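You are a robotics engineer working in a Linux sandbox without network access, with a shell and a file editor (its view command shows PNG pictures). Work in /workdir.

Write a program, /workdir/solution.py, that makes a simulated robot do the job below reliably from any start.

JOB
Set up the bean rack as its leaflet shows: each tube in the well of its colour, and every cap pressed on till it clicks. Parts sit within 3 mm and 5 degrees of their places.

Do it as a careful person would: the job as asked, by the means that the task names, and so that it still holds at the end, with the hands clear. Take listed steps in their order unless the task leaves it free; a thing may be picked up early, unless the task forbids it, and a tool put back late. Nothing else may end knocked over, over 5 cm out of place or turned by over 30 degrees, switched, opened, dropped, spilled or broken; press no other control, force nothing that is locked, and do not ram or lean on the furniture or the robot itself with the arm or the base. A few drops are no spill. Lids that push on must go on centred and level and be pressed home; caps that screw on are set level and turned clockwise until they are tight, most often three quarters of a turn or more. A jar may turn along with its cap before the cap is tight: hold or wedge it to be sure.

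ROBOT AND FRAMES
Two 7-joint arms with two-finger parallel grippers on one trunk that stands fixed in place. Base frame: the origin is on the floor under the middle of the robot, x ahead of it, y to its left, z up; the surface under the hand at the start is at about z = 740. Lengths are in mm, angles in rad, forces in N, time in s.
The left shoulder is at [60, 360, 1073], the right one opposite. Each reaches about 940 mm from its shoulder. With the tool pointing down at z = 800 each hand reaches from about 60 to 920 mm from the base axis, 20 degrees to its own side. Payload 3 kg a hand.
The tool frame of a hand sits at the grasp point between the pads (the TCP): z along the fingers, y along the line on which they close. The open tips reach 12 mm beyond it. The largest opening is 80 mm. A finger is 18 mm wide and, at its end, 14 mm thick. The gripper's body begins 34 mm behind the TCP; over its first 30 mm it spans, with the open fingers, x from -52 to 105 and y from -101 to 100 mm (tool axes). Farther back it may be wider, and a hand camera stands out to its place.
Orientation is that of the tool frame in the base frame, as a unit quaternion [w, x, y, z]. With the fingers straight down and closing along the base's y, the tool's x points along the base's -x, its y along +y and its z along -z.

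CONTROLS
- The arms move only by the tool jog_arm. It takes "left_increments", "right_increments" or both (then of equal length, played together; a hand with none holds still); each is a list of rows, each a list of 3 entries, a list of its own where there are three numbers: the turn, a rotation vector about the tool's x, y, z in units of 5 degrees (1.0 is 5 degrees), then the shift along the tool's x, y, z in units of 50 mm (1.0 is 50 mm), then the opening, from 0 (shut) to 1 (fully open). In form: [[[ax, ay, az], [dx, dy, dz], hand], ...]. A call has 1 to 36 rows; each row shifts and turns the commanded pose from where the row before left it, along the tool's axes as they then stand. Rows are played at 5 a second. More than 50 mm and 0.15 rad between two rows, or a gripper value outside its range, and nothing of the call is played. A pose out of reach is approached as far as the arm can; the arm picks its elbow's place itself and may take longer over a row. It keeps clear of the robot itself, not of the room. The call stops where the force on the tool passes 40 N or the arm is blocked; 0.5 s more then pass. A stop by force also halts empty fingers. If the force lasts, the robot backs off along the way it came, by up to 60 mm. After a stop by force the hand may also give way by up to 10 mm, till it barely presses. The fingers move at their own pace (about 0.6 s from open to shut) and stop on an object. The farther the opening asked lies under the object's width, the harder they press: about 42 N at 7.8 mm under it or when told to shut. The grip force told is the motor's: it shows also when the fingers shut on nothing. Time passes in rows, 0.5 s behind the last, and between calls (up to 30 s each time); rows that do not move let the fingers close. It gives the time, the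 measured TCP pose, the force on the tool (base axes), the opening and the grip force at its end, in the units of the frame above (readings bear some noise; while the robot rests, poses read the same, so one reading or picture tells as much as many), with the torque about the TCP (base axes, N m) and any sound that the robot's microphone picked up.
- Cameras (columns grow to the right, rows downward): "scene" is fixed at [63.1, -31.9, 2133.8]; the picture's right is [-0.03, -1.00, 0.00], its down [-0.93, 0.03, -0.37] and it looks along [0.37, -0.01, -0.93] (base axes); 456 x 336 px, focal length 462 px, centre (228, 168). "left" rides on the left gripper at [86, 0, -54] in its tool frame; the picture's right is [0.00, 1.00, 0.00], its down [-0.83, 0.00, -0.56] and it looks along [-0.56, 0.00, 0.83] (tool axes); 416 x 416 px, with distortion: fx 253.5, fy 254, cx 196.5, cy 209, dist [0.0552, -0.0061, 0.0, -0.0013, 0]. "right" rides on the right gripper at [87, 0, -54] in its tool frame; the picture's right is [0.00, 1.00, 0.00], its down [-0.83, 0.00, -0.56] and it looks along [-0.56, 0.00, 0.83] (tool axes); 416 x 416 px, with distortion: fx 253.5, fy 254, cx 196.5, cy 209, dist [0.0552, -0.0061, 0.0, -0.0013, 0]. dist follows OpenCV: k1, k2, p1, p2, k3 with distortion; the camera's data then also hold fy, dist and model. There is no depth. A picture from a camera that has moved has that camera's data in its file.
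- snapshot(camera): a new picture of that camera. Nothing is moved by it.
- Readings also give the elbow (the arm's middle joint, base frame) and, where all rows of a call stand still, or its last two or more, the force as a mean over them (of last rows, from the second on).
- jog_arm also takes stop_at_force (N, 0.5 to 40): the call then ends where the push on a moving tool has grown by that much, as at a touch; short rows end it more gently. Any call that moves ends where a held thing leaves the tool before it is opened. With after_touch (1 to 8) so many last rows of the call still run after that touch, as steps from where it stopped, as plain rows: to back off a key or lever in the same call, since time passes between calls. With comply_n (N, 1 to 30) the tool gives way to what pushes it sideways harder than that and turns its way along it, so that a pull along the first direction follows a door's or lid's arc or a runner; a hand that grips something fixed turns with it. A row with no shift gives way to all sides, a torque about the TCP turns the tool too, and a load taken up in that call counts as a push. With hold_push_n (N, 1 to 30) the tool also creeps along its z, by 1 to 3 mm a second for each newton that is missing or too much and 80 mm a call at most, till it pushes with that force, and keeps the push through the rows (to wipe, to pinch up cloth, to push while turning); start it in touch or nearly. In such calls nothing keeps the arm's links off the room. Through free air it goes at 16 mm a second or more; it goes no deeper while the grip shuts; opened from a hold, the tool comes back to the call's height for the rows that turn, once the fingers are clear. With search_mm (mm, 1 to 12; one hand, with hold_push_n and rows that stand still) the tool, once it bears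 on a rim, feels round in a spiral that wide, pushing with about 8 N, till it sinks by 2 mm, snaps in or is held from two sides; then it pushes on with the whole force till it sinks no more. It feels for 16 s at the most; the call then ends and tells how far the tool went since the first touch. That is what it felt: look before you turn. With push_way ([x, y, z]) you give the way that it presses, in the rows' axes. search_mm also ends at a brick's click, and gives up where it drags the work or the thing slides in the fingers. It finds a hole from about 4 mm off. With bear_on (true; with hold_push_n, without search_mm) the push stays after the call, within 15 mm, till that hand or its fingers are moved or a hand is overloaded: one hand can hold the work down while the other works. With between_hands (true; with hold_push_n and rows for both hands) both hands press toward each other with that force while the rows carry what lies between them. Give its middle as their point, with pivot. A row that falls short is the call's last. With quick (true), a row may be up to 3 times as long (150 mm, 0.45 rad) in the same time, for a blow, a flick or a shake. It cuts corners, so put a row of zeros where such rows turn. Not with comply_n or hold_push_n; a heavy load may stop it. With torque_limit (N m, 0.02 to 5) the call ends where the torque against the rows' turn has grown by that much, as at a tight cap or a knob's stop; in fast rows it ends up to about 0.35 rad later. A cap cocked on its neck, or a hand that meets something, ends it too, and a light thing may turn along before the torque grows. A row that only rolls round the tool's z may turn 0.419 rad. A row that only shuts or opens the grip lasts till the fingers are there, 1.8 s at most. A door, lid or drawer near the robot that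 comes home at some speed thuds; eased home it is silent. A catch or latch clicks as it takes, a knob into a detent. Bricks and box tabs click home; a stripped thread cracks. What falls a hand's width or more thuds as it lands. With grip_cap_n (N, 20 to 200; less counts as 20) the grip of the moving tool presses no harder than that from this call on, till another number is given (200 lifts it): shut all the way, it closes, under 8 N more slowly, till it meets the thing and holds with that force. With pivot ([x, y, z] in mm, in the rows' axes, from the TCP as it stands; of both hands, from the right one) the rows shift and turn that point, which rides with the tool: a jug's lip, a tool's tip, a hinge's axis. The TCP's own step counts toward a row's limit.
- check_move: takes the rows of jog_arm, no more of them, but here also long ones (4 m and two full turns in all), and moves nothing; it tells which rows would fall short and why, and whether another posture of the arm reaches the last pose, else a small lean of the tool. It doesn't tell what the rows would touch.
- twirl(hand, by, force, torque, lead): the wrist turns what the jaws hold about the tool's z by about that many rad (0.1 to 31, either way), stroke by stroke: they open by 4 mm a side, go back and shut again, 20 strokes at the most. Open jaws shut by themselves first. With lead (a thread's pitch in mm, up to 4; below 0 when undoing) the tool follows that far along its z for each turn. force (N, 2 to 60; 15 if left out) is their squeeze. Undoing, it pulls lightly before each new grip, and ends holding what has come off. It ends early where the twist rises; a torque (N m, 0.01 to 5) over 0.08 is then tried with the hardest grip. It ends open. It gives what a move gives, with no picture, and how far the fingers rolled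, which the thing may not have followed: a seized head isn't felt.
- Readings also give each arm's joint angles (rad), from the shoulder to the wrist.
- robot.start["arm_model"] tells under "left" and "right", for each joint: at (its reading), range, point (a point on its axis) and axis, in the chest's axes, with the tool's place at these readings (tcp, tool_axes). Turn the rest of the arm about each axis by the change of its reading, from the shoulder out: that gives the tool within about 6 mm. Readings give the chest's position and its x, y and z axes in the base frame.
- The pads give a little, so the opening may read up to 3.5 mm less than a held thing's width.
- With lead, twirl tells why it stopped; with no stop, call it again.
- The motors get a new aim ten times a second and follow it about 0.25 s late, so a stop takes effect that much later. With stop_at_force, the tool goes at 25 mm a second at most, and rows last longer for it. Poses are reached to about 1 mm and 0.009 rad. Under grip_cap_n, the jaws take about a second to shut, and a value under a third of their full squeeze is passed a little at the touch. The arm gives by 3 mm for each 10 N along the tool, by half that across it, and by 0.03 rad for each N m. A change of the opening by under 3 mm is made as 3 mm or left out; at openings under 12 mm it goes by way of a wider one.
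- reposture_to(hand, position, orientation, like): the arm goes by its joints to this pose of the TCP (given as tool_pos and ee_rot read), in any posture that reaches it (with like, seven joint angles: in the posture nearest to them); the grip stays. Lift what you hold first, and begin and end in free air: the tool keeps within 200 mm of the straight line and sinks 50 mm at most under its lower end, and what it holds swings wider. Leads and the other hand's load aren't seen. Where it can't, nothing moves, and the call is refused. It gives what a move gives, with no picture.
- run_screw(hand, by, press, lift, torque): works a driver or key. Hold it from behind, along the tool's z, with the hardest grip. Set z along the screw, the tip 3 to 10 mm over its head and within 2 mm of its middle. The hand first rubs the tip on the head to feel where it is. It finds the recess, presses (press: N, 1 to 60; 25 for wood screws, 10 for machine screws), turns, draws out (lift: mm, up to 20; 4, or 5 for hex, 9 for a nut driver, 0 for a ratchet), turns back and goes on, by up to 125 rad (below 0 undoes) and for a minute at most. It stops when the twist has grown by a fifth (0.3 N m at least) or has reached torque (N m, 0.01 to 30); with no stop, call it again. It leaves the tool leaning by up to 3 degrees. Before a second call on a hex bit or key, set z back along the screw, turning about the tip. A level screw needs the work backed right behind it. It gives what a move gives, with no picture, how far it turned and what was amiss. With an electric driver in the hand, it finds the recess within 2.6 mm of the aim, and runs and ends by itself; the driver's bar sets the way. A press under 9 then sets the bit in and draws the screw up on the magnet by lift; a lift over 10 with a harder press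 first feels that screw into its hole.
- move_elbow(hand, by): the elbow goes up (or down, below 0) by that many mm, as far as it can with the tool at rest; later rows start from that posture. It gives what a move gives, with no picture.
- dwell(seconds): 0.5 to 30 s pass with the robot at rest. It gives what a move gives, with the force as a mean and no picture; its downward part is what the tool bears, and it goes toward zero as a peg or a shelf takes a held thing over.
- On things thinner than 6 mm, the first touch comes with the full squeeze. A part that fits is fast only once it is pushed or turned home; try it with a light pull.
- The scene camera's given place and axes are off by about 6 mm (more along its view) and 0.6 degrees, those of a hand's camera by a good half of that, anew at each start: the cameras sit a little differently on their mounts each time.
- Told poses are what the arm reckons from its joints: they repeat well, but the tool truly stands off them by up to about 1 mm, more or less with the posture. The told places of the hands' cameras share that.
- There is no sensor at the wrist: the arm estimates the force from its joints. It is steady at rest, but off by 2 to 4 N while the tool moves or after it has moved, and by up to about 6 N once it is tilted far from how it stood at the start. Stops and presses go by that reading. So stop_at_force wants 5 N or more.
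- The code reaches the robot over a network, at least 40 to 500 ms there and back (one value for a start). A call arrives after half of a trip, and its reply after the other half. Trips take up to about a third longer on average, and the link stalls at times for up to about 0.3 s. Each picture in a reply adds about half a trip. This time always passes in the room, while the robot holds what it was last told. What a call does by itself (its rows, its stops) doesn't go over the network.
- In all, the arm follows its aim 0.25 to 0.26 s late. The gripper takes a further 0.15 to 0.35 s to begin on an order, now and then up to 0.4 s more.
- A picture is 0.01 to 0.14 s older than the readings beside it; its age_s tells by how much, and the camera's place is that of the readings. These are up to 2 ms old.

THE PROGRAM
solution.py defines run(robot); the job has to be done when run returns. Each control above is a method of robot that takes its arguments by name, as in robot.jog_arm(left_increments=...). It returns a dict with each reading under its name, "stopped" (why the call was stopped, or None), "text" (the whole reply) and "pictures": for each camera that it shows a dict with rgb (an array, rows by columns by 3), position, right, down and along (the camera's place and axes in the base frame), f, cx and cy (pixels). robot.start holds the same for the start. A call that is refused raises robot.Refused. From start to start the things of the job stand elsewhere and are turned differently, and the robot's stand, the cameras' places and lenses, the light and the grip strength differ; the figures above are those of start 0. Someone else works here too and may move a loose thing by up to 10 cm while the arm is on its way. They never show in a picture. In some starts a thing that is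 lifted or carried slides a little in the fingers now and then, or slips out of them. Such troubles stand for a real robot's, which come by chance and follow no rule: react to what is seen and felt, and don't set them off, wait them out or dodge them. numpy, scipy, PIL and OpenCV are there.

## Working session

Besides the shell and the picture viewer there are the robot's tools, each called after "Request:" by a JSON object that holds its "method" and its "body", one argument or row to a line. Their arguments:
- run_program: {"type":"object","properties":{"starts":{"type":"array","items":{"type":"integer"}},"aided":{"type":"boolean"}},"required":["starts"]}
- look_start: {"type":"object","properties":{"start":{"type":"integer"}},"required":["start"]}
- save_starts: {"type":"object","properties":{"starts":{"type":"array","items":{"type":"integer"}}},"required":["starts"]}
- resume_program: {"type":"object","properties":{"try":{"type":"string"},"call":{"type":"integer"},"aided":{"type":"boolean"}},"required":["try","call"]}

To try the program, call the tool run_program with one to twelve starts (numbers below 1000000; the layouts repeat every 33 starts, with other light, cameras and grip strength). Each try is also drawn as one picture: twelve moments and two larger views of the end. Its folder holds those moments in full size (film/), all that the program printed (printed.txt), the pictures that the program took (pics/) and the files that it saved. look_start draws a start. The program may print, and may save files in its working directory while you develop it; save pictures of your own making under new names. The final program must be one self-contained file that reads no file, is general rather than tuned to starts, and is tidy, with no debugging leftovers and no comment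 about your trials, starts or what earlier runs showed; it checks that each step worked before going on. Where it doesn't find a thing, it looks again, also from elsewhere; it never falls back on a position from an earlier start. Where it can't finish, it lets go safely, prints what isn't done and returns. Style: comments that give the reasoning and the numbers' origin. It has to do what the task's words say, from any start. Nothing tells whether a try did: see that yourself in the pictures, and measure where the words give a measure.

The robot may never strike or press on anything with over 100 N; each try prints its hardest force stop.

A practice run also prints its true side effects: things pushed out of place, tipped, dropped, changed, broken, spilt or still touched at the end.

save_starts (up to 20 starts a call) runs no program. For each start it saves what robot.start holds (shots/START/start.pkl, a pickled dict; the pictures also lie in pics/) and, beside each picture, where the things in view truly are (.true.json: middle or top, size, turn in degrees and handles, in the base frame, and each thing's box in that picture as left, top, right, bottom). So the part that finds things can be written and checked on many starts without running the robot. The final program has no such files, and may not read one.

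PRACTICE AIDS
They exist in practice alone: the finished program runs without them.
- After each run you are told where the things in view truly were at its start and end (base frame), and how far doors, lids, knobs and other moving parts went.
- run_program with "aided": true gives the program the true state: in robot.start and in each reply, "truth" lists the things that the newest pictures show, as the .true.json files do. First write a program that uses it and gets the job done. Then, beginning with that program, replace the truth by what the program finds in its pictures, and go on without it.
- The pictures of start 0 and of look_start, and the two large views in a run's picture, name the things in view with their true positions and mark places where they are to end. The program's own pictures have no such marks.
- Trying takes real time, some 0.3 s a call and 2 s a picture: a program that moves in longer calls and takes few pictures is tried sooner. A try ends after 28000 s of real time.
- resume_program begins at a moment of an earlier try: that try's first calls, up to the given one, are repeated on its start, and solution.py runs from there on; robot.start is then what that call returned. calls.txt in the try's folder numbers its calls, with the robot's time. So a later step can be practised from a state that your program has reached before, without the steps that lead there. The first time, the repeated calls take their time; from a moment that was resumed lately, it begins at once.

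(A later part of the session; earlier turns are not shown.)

View /workdir/v/a.png

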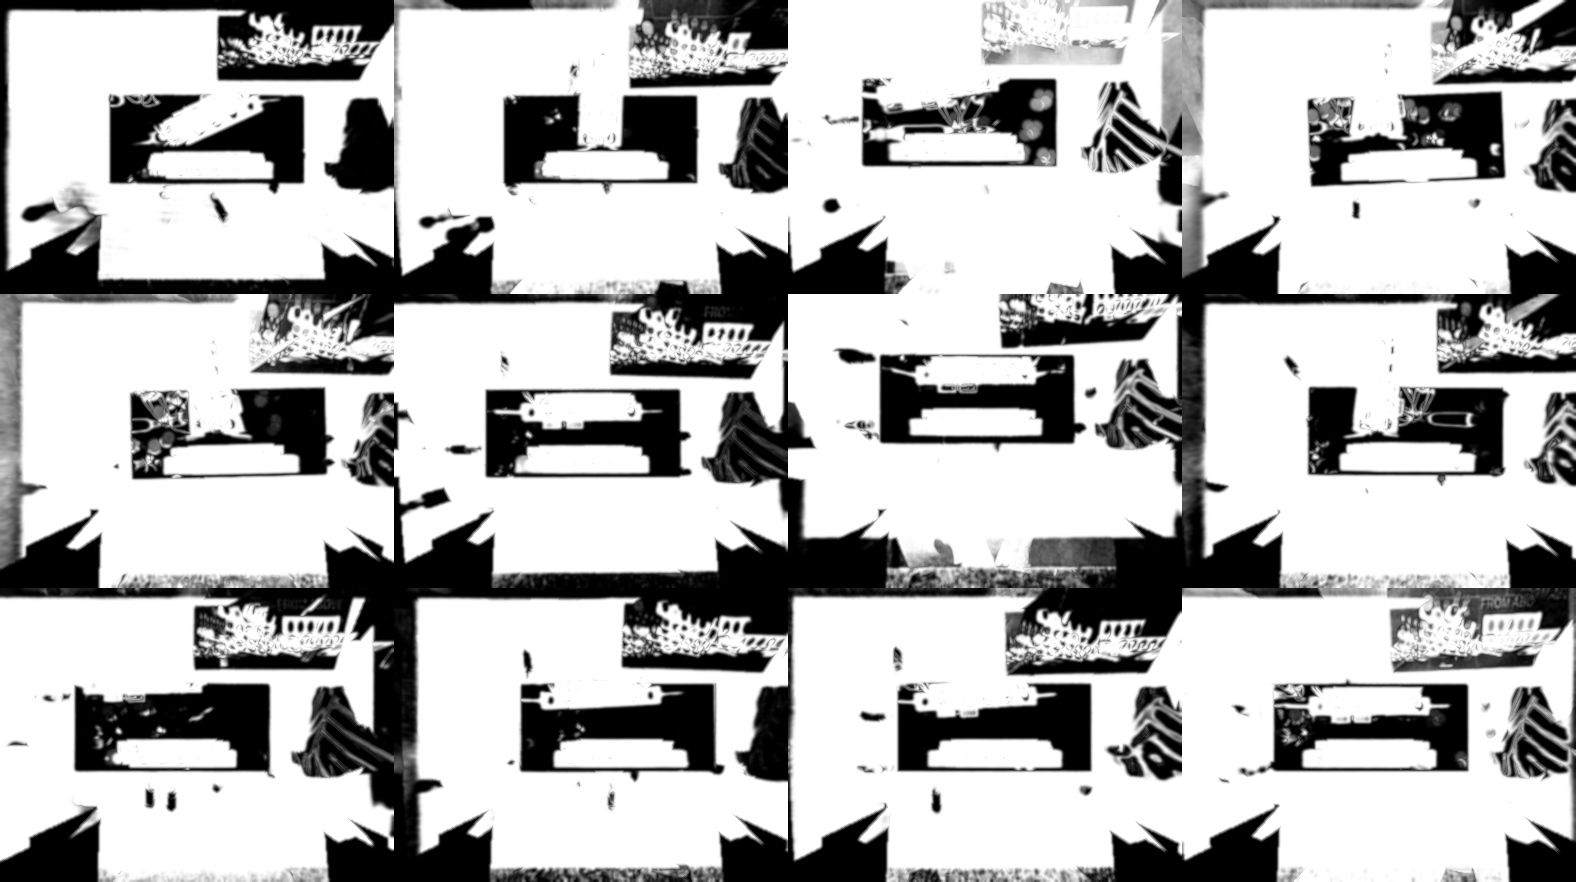

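```bash
cd /workdir && ls && wc -l src/*.py dev_*.py && cat src/a_head.py src/a_parts.py src/b_arms.py
```

```text
build.sh
cam0.py
core.py
data
dev_common.py
dev_e1.py
dev_e2.py
dev_e3.py
dev_e4.py
dev_e5.py
dev_e6.py
dev_e7.py
dev_survey.py
devlib.py
geo.pkl
geo_fit.py
lib0.py
mont.py
pics
runs
shots
solution.py
src
start0
t.py
t2.py
t3.py
t4.py
truth.py
v
  100 src/a_head.py
   52 src/a_parts.py
   96 src/b_arms.py
  270 src/c_vision.py
  269 src/d_find.py
   24 dev_common.py
   32 dev_e1.py
   18 dev_e2.py
   20 dev_e3.py
   28 dev_e4.py
   13 dev_e5.py
   20 dev_e6.py
   10 dev_e7.py
   16 dev_survey.py
  968 total
"""Sets up the bean rack in the leaflet's order: base, guide bar, tubes, caps.

Lengths are in mm, forces in N, angles in rad. Poses are 4 x 4 matrices in the robot's base frame.
"""
import itertools

import cv2
import numpy as np
from scipy.ndimage import gaussian_filter1d, maximum_filter
from scipy.spatial.transform import Rotation

HANDS = ("left", "right")
SIDE = {"left": 1, "right": -1}
OTHER = {"left": "right", "right": "left"}
X, Y, Z = np.eye(3)
DOWN = np.diag([-1.0, 1.0, -1.0])  # fingers down, camera on the robot's side
DEG = np.pi / 180


class Trouble(Exception):
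    """A step did not work out."""


# ---------------------------------------------------------------- geometry

def unit(v):
    return v / (np.linalg.norm(v, axis=-1, keepdims=True) + 1e-12)


def turn(rotvec):
    return cv2.Rodrigues(np.asarray(rotvec, float))[0]


def rotvec(R):
    return Rotation.from_matrix(R).as_rotvec()


def pose(position=(0, 0, 0), R=np.eye(3)):
    T = np.eye(4)
    T[:3, :3], T[:3, 3] = R, position
    return T


def nudge(step):
    """The pose of a six-vector: a shift, then a rotation vector."""
    return pose(step[:3], turn(step[3:]))


def inverse(T):
    return pose(-T[:3, :3].T @ T[:3, 3], T[:3, :3].T)


def apply(T, points):
    return np.asarray(points, float) @ T[:3, :3].T + T[:3, 3]


def shifted(T, by):
    return pose(T[:3, 3] + by, T[:3, :3])


def swing(a, b):
    """The rotation vector of the shortest turn from direction a to direction b."""
    axis = np.cross(a, b)
    return unit(axis) * np.arctan2(np.linalg.norm(axis), a @ b)


def axes(z, x):
    """A rotation with this z axis and its x axis as near to x as can be."""
    z = unit(np.asarray(z, float))
    x = unit(x - z * (z @ x))
    return np.column_stack([x, np.cross(z, x), z])


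def heading(yaw):
    return np.array([np.cos(yaw), np.sin(yaw), 0.0])


def tool_pose(position, yaw=0.0, tilt=0.0):
    """Fingers down, turned about the vertical, then tilted about their closing line (above 0: camera up)."""
    return pose(position, turn(Z * yaw) @ DOWN @ turn(Y * tilt))


def lean_and_yaw(T):
    lean = swing(-Z, T[:3, 2])
    x = turn(-lean) @ T[:3, 0]
    return lean, np.arctan2(-x[1], -x[0])


def segment(A, B, step, long_way=False):
    """Poses from A (left out) to B, a row apart. The wrist may roll the long way round."""
    (lean_a, yaw_a), (lean_b, yaw_b) = lean_and_yaw(A), lean_and_yaw(B)
    roll = (yaw_b - yaw_a + np.pi) % (2 * np.pi) - np.pi
    if long_way:
        roll -= np.sign(roll) * 2 * np.pi
    way = B[:3, 3] - A[:3, 3]
    angle = abs(roll) + np.linalg.norm(lean_b - lean_a)
    count = int(np.ceil(max(1, np.linalg.norm(way) / step, angle / 0.14)))  # a row may turn 0.15 rad
    return [pose(A[:3, 3] + way * t, turn(lean_a + (lean_b - lean_a) * t) @ turn(Z * (yaw_a + roll * t)) @ DOWN)
            for t in np.arange(1, count + 1) / count]


# ---------------------------------------------------------------- the things of the job
# All sizes were measured in calibrated hand-camera pictures.

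TABLE = 740.0
BOARD = TABLE + 16
BOARD_HALF = (290.0, 130.0)  # the board's origin is in the middle of its upper face; its y points away from the robot
LEAFLET_HALF_WIDTH, LEAFLET_LENGTH, LEAFLET_LEAN = 210.0, 297.0, 27 * DEG  # origin in the middle of its foot
COLOURS = ("red", "yellow", "green", "blue", "purple")  # the wells' order along x, and the leaflet's order
PITCH = 50.0

# Base: origin on the wooden block, over the middle well; the labels lie towards -y.
BASE_HEIGHT = 19.0
WELL_RADIUS, WELL_DEPTH = 15.9, 7.0
BLOCK_HALF = (121.0, 23.0)
LABEL_Y, LABEL_HALF = -34.0, (21.0, 8.5)
POST_X, SHOULDER, PIN_TOP = 132.0, 32.0, 46.0

# Bar: origin in the middle of its upper face. It starts on two rests of 9 mm that are part of the board.
BAR_HALF, BAR_THICK = (143.0, 23.0), 10.0
HOLE_RADIUS, PIN_HOLE_RADIUS = 15.7, 4.6
BAR_ON_RESTS = BOARD + 9 + BAR_THICK
BAR_SEAT = pose(Z * (SHOULDER + BAR_THICK))

# Tube: origin in its middle, z towards the foil. The beans end 9 mm above the band and 22 mm below it.
TUBE_RADIUS, TUBE_HALF, FOIL_RADIUS = 15.0, 47.5, 14.4
BAND = (-22.5, 30.5)
BAND_MIDDLE = sum(BAND) / 2

# Cap: origin in its middle, z towards the closed end.
CAP_RADIUS, CAP_BORE, CAP_HALF = 18.0, 15.6, 9.0

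# Bands and labels as (hue in degrees, its tolerance, least saturation). Wood has hue 30 and stays under 0.6.
PAINT = {"red": (2, 14, 0.48), "yellow": (46, 13, 0.68), "green": (118, 38, 0.3),
         "blue": (222, 20, 0.44), "purple": (282, 28, 0.3)}


def well_x(colour):
    return PITCH * (COLOURS.index(colour) - 2)


def hand_boxes(gap):
    """The hand in its tool frame, as (low corner, high corner): tips and shanks of the fingers, then the rest."""
    fingers = [((-9, 0, -7), (9, 15, 12)), ((-10, 6, -17), (10, 22, -7)), ((-11, 10, -36), (11, 28, -17))]
    boxes = [np.sort((np.array(box) + Y * gap / 2) * (1, side, 1), axis=0) for box in fingers for side in (-1, 1)]
    return boxes + [np.array(box, float) for box in (
        ((-28, -102, -105), (28, 102, -34)),    # body
        ((-53, -16, -72), (-28, 16, -35)),      # box on its back
        ((28, -7, -100), (76, 7, -68)),         # camera stalk
        ((72, -16, -90), (106, 16, -42)),       # camera
        ((-60, -60, -170), (60, 60, -105)))]    # flange


# ---------------------------------------------------------------- arms

class Chain:
    """The joints of one arm, to foresee whether it can follow a path."""

    def __init__(self, model, chest):
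        self.at, self.range = np.array(model["at"]), np.array(model["range"])
        self.point = apply(chest, model["point"])
        self.axis = unit(np.array(model["axis"]) @ chest[:3, :3].T)
        self.tool = chest @ pose(model["tcp"], np.array(model["tool_axes"]).T)

    def forward(self, q):
        """The tool's pose, and each joint's point and axis."""
        R, p, points, directions = np.eye(3), np.zeros(3), [], []
        for point, axis, angle in zip(self.point, self.axis, q - self.at):
            points.append(R @ point + p)
            directions.append(R @ axis)
            R = R @ turn(axis * angle)
            p = points[-1] - R @ point
        return pose(p, R) @ self.tool, np.array(points), np.array(directions)

    def follow(self, q, path):
        """Joint angles along the path by least joint motion, or None where a joint or the reach runs out."""
        track = []
        for goal in path:
            for _ in range(8):
                T, points, directions = self.forward(q)
                error = np.r_[(goal[:3, 3] - T[:3, 3]) / 300,
                              cv2.Rodrigues(goal[:3, :3] @ T[:3, :3].T)[0].ravel()]
                if np.linalg.norm(error) < 0.004:
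                    break
                J = np.vstack([np.cross(directions, T[:3, 3] - points).T / 300, directions.T])
                q = q + J.T @ np.linalg.solve(J @ J.T + 2e-3 * np.eye(6), error)
                q = np.clip(q, self.range[:, 0] + 0.1, self.range[:, 1] - 0.1)
                q[3] = max(q[3], 0.65)  # a straighter elbow is singular and feels forces badly
            else:
                return None
            track.append(q)
        return track


class Arms:
    """Moves the arms and keeps their newest readings."""

    def __init__(self, robot):
        self.robot, self.readings = robot, dict(robot.start)
        chest = pose(robot.start["chest position"], np.array(robot.start["chest axes"]).T)
        self.chain = {h: Chain(robot.start["arm_model"][h], chest) for h in HANDS}
        self.aim = {h: self.pose(h) for h in HANDS}
        self.opening = {h: min(self.gap(h), 80.0) for h in HANDS}

    def pose(self, hand):
        w, x, y, z = self.readings[hand + "_ee_rot"]
        return pose(self.readings[hand + "_tool_pos"], Rotation.from_quat([x, y, z, w]).as_matrix())

    def joints(self, hand):
        return np.array(self.readings[hand + "_joint angles"])

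    def gap(self, hand):
        return self.readings[hand + "_finger_gap"]

    def force(self, hand):
        return np.array(self.readings[hand + "_force"])

    def rows(self, hand, path):
        rows, last = [], self.aim[hand]
        for T in path:
            step = inverse(last) @ T
            rows.append([(rotvec(step[:3, :3]) / (5 * DEG)).tolist(), (step[:3, 3] / 50).tolist(),
                         self.opening[hand] / 80])
            last = T
        return rows

    def play(self, hand, path, **options):
        """Plays the path. Returns the last reply; a stop ends it early."""
        for first in range(0, len(path), 36):
            part = path[first:first + 36]
            reply = self.robot.jog_arm(**{hand + "_increments": self.rows(hand, part)}, **options)
            self.readings.update(reply)
            # Rows add to the commanded pose, which is known unless the arm was stopped or gave way.
            miss = inverse(part[-1]) @ self.pose(hand)
            astray = np.linalg.norm(miss[:3, 3]) > 3 or np.linalg.norm(rotvec(miss[:3, :3])) > 1.5 * DEG
            gave_way = "hold_push_n" in options or "comply_n" in options
            self.aim[hand] = self.pose(hand) if reply["stopped"] or astray or gave_way else part[-1]
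            if reply["stopped"]:
                break
        return reply

    def line(self, hand, goal, step=40, **options):
        return self.play(hand, segment(self.aim[hand], goal, step), **options)

    def grip(self, hand, opening, **options):
        self.opening[hand] = opening
        return self.play(hand, [self.aim[hand]], **options)
```

```bash
cd /workdir && cat src/c_vision.py
```

```text
# ---------------------------------------------------------------- pictures

def ramp(value, low, high):
    return np.clip((value - low) / (high - low), 0, 1)


def corners(box):
    return np.array(list(itertools.product(*np.transpose(box))), float)


class View:
    """One picture of a hand camera, with the maps that the searches read."""

    def __init__(self, picture, hand, tool, gap, mounts):
        self.hand, self.tool, self.mounts = hand, tool, mounts
        self.told = pose(picture["position"], axes(picture["along"], np.array(picture["right"])))
        self.focal = np.array([picture["f"], picture.get("fy", picture["f"])])
        self.centre = np.array([picture["cx"], picture["cy"]])
        self.dist = np.array(picture.get("dist", np.zeros(5)), float)
        self.rgb = picture["rgb"].astype(np.float32)
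        smooth = cv2.GaussianBlur(self.rgb, (0, 0), 0.8)
        hue, saturation, _ = cv2.split(cv2.cvtColor((smooth + 3) / 258, cv2.COLOR_RGB2HSV))
        self.light = np.log(smooth.mean(2) + 8)
        self.red, self.blue = np.log(smooth[..., 0] + 8), np.log(smooth[..., 2] + 8)
        self.paint = {name: ramp(np.abs((hue - middle + 180) % 360 - 180), spread + 3, spread - 3)
                      * ramp(saturation, least - 0.07, least + 0.03)
                      for name, (middle, spread, least) in PAINT.items()}
        self.wood = ramp(np.abs(hue - 32), 22, 16) * ramp(saturation, 0.2, 0.3) * ramp(saturation, 0.75, 0.68)
        self.free = np.zeros(self.light.shape, np.float32)
        self.free[2:-2, 2:-2] = 1
        for box in hand_boxes(gap)[:6]:
            # 2 mm of margin, but none on the pads' side, where a held thing shows
            self.hide(apply(tool, corners(box + [[-2, 0, -1], [2, 0, 0]])))

    @property
    def camera(self):
        return self.told @ self.mounts[self.hand]

    def hide(self, points):
        """Takes the picture of a convex body out of use."""
        pixels = self.project(points, limit=3)
        if np.isfinite(pixels).all():
            cv2.fillConvexPoly(self.free, cv2.convexHull(np.round(pixels).astype(np.int32)), 0)

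    def project(self, points, limit=1.4):
        """Pixels of the points; not a number behind the camera and far outside the picture."""
        local = apply(inverse(self.camera), points)
        xy = local[..., :2] / np.where(local[..., 2:] > 10, local[..., 2:], np.nan)
        x, y = xy[..., 0], xy[..., 1]
        k1, k2, p1, p2, k3 = self.dist
        r2 = x * x + y * y
        r2 = np.where(r2 < limit ** 2, np.minimum(r2, 2), np.nan)
        scale = 1 + r2 * (k1 + r2 * (k2 + r2 * k3))
        bent = np.stack([x * scale + 2 * p1 * x * y + p2 * (r2 + 2 * x * x),
                         y * scale + 2 * p2 * x * y + p1 * (r2 + 2 * y * y)], -1)
        return bent * self.focal + self.centre

    def on_level(self, pixel, height):
        """Where the pixel's ray meets a level plane."""
        K = np.array([[self.focal[0], 0, self.centre[0]], [0, self.focal[1], self.centre[1]], [0, 0, 1]])
        ray = self.camera[:3, :3] @ np.r_[cv2.undistortPoints(np.float64([[pixel]]), K, self.dist).ravel(), 1]
        return self.camera[:3, 3] + ray * (height - self.camera[2, 3]) / min(ray[2], -1e-3)

    def scale(self, point):
        """Pixels per mm at the point."""
        return self.focal[0] / np.linalg.norm(point - self.camera[:3, 3], axis=-1)

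    def read(self, image, points):
        """The image's values at the points, and whether each is in sight."""
        pixels = self.project(points)
        return sample(image, pixels), sample(self.free, pixels) > 0.99


def sample(image, pixels):
    """Bilinear values; 0 outside the image."""
    flat = np.nan_to_num(pixels.reshape(-1, 2), nan=-9).astype(np.float32)
    rows = np.concatenate([flat, np.zeros((1024 - len(flat) % 1024, 2), np.float32)]).reshape(-1, 1024, 2)
    values = cv2.remap(image, rows, None, cv2.INTER_LINEAR).reshape((-1,) + image.shape[2:])
    return values[:len(flat)].reshape(pixels.shape[:-1] + image.shape[2:])


# ---------------------------------------------------------------- outlines, and fitting them to edges
# An outline gives, for a camera at `eye` in the thing's frame, pieces (points, tangents, outward ways, kind).
# The kind says what the edge looks like going outward: "fall" gets darker, a colour's name leaves that colour,
# "any" is any change.

def ring(radius, z=0.0, count=24, x=0.0):
    way = np.array([heading(a) for a in (np.arange(count) + 0.5) * 2 * np.pi / count])
    return way * radius + (x, 0, z), np.cross(Z, way), way


def hole(x, radius, count=20):
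    points, tangents, way = ring(radius, 0, count, x)
    return points, tangents, -way, "fall"


def rectangle(middle, half, counts):
    points, tangents, ways = [], [], []
    for (along, across), count, sign in itertools.product(((0, 1), (1, 0)), [counts], (-1, 1)):
        for t in np.linspace(-0.85, 0.85, count[along]):
            tangents.append(np.eye(3)[along])
            ways.append(np.eye(3)[across] * sign)
            points.append(middle + tangents[-1] * t * half[along] + ways[-1] * half[across])
    return np.array(points), np.array(tangents), np.array(ways)


def part(piece, keep, kind):
    return piece[0][keep], piece[1][keep], piece[2][keep], kind


def faces(piece, eye):
    """Whether the side wall at each point is turned to the eye."""
    return ((eye - piece[0]) * piece[2]).sum(1) > 0


def flanks(eye, radius, heights, kind):
    """The two straight sides of a cylinder round z."""
    spread = np.arccos(min(1, radius / max(np.hypot(eye[0], eye[1]), 1e-6)))
    ways = np.repeat([heading(np.arctan2(eye[1], eye[0]) + s * spread) for s in (-1, 1)], len(heights), axis=0)
    piece = ways * radius + np.outer(np.tile(heights, 2), Z), np.tile(Z, (len(ways), 1)), ways
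    return part(piece, np.full(len(ways), spread > 0.5), kind)


def plank_outline(half, holes, counts=(18, 4), kind="fall"):
    """Where a plank's side is in sight, its upper edge hardly shows, so that edge is left out."""
    edge = rectangle(np.zeros(3), half, counts)
    return lambda eye: holes + [part(edge, ~faces(edge, eye), kind)]


board_outline = plank_outline(BOARD_HALF, [], (30, 16), "any")
bar_outline = plank_outline(BAR_HALF, [hole(well_x(c), HOLE_RADIUS) for c in COLOURS]
                            + [hole(s * POST_X, PIN_HOLE_RADIUS, 8) for s in (-1, 1)])
block_outline = plank_outline(BLOCK_HALF, [hole(well_x(c), WELL_RADIUS) for c in COLOURS])
LABELS = [rectangle(np.array([well_x(c), LABEL_Y, -WELL_DEPTH]), LABEL_HALF, (5, 3)) + (c,) for c in COLOURS]


def base_outline(eye):
    # From behind, the block hides the labels' inner edges.
    return block_outline(eye) + [part(p, (p[2][:, 1] < 0.5) | (eye[1] < 0.2 * eye[2]), p[3]) for p in LABELS]


def tube_outline(colour, foil=False):
    def outline(eye):
        pieces = [flanks(eye, TUBE_RADIUS, np.linspace(BAND[0] + 4, BAND[1] - 4, 10), colour)]
        for z, way in zip(BAND, (-Z, Z)):
            points, tangents, radial = ring(TUBE_RADIUS, z, 32)
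            square_on = (unit(eye - points) * radial).sum(1) > 0.15
            pieces.append(part((points, tangents, np.tile(way, (32, 1))), square_on, colour))
        if foil and eye[2] > TUBE_HALF + 15:
            pieces.append(ring(FOIL_RADIUS, TUBE_HALF, 32) + ("any",))
        return pieces
    return outline


def cap_outline(eye):
    """The rim turned to the eye, the far rim where the wall is in sight, and the flanks."""
    up = np.sign(eye[2])
    near, far = ring(CAP_RADIUS, up * CAP_HALF, 36), ring(CAP_RADIUS, -up * CAP_HALF, 36)
    return [part(near, ~faces(near, eye), "white"), part(near, faces(near, eye), "any"),
            part(far, faces(far, eye), "white"), flanks(eye, CAP_RADIUS, (-5, 0, 5), "white")]


def edge_strength(view, pixels, kind):
    """How much of an edge of this kind lies at each place of the search lines (0.5 px apart)."""
    slope = gaussian_filter1d(sample(view.rgb, pixels), 1.6, axis=1, order=1, mode="nearest") * 2
    if kind == "fall":
        return -slope.mean(2)
    if kind == "white":  # against wood, blue falls the most; against the grey board, red does
        return np.maximum(-slope[..., 2], np.maximum(-slope[..., 0], slope[..., 0] - slope[..., 2]))
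    strength = np.sqrt((slope ** 2).mean(2))
    if kind in PAINT:
        paint = np.pad(sample(view.paint[kind], pixels), ((0, 0), (6, 6)), "edge")
        strength *= np.clip(paint[:, :-12] - paint[:, 12:], 0, 1)
    return strength


def find_edges(view, outline, T, reach):
    """Looks across the outline, `reach` mm to either side.

    Returns for each point in sight: how it moves across its edge with a nudge of T (px), how far its edge lies
    (px) and whether one was found.
    """
    span = np.ceil(np.clip(reach * view.scale(T[:3, 3]), 1.5, 20))
    steps = np.arange(-span - 1, span + 1.1, 0.5)
    slopes, misses, found = [np.zeros((0, 6))], [np.zeros(0)], [np.zeros(0, bool)]
    for points, tangents, ways, kind in outline(inverse(T)[:3] @ view.camera[:, 3]):
        pixels, along, outward, *moved = view.project(apply(T, points + 0.1 * np.array(
            [0 * points, tangents, ways] + [0 * points + axis for axis in (X, Y, Z)])))
        normal = unit((along - pixels) @ [[0, 1], [-1, 0]])
        normal *= np.sign(((outward - pixels) * normal).sum(1))[:, None]
        lines = pixels[:, None] + steps[:, None] * normal[:, None]
        clear = sample(view.free, lines) > 0.99
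        seen = clear[:, np.abs(steps) <= 2].all(1)
        if not seen.any():
            continue
        strength = edge_strength(view, lines[seen], kind)
        inner = strength[:, 1:-1]
        peaks = (inner > strength[:, :-2]) & (inner >= strength[:, 2:]) & clear[seen][:, 1:-1]
        best = (inner * peaks / (1 + (steps[1:-1] / span) ** 2)).argmax(1)
        row = np.arange(len(best))
        before, top, after = (strength[row, best + k] for k in range(3))
        misses.append(steps[best + 1] + 0.25 * (before - after) / np.minimum(before - 2 * top + after, -1e-6))
        found.append(peaks[row, best] & (top > 2.5))
        shift = ((np.array(moved) - pixels) * normal).sum(2).T[seen] / 0.1
        slopes.append(np.hstack([shift, np.cross(points[seen], shift)]))
    return np.vstack(slopes), np.concatenate(misses), np.concatenate(found)


EDGE_NOISE = 0.5                                   # px; neighbouring points err alike
ARM_NOISE = np.diag([0.4] * 3 + [0.08 * DEG] * 3) ** 2  # how far one picture's told pose is off against another's
FREE = np.array([30, 30, 30, 0.3, 0.3, 0.3])


def equations(edges, step, tolerance):
    """One picture's normal equations for a nudge, with stray edges weighted down."""
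    slopes, misses, found = edges
    weights = found / (1 + ((misses - slopes @ step) / tolerance) ** 2) ** 2 / EDGE_NOISE ** 2
    H, g = slopes.T @ (slopes * weights[:, None]), slopes.T @ (weights * misses)
    fade = np.linalg.inv(np.eye(6) + H @ ARM_NOISE)
    return fade @ H, fade @ g


def fit(views, outline, start, slack=FREE, reaches=(8, 5, 3, 2, 1.5)):
    """Fits a pose, held to `start` within `slack` (in the thing's axes).

    Returns it, the share of its outline that lies on edges, and how many points of it were in sight.
    """
    T, prior = start, np.diag(1 / np.asarray(slack, float) ** 2)
    for reach in reaches:
        edges = [find_edges(view, outline, T, reach) for view in views]
        drift = inverse(start) @ T
        pull = -prior @ np.r_[drift[:3, 3], rotvec(drift[:3, :3])]
        step = np.zeros(6)
        for share in (1, 0.6, 0.4, 0.3):
            parts = [equations(e, step, max(0.9, share * reach * v.scale(T[:3, 3]))) for e, v in zip(edges, views)]
            step = np.linalg.solve(prior + sum(H for H, _ in parts), pull + sum(g for _, g in parts))
        T = T @ nudge(step)
    hits = np.concatenate([found & (np.abs(misses - slopes @ step) < max(1.2, 0.5 * reach * view.scale(T[:3, 3])))
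                           for view, (slopes, misses, found) in zip(views, edges)])
    return T, hits.sum() / max(len(hits), 1), len(hits)


def calibrate(views, things, mounts):
    """Finds how the cameras really sit on the hands, from things (outline, pose, slack) seen from many sides."""
    poses = [T for _, T, _ in things]
    slack = np.concatenate([[3] * 3 + [0.4 * DEG] * 3] * 2 + [s for _, _, s in things])
    total = np.zeros(len(slack))
    for reach in (8, 5, 3, 2, 2):
        A, b = np.diag(1 / slack ** 2), -total / slack ** 2
        for view, (k, (outline, _, _)) in itertools.product(views, enumerate(things)):
            edges = find_edges(view, outline, poses[k], reach)
            if edges[2].sum() < 40:
                continue
            # Moving the camera looks like moving the thing the other way.
            relative = inverse(poses[k]) @ view.camera
            R, p = relative[:3, :3], relative[:3, 3]
            link = np.zeros((6, len(slack)))
            first = 6 * HANDS.index(view.hand)
            link[:, first:first + 6] = -np.block([[R, np.cross(p, R.T).T], [0 * R, R]])
            link[:, 12 + 6 * k:18 + 6 * k] = np.eye(6)
            H, g = equations(edges, np.zeros(6), max(1.2, 0.5 * reach * view.scale(poses[k][:3, 3])))
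            A, b = A + link.T @ H @ link, b + link.T @ g
        step = np.linalg.solve(A, b)
        total += step
        for hand, change in zip(HANDS, step[:12].reshape(2, 6)):
            mounts[hand] = mounts[hand] @ nudge(change)
        poses = [T @ nudge(change) for T, change in zip(poses, step[12:].reshape(-1, 6))]
    return poses
```

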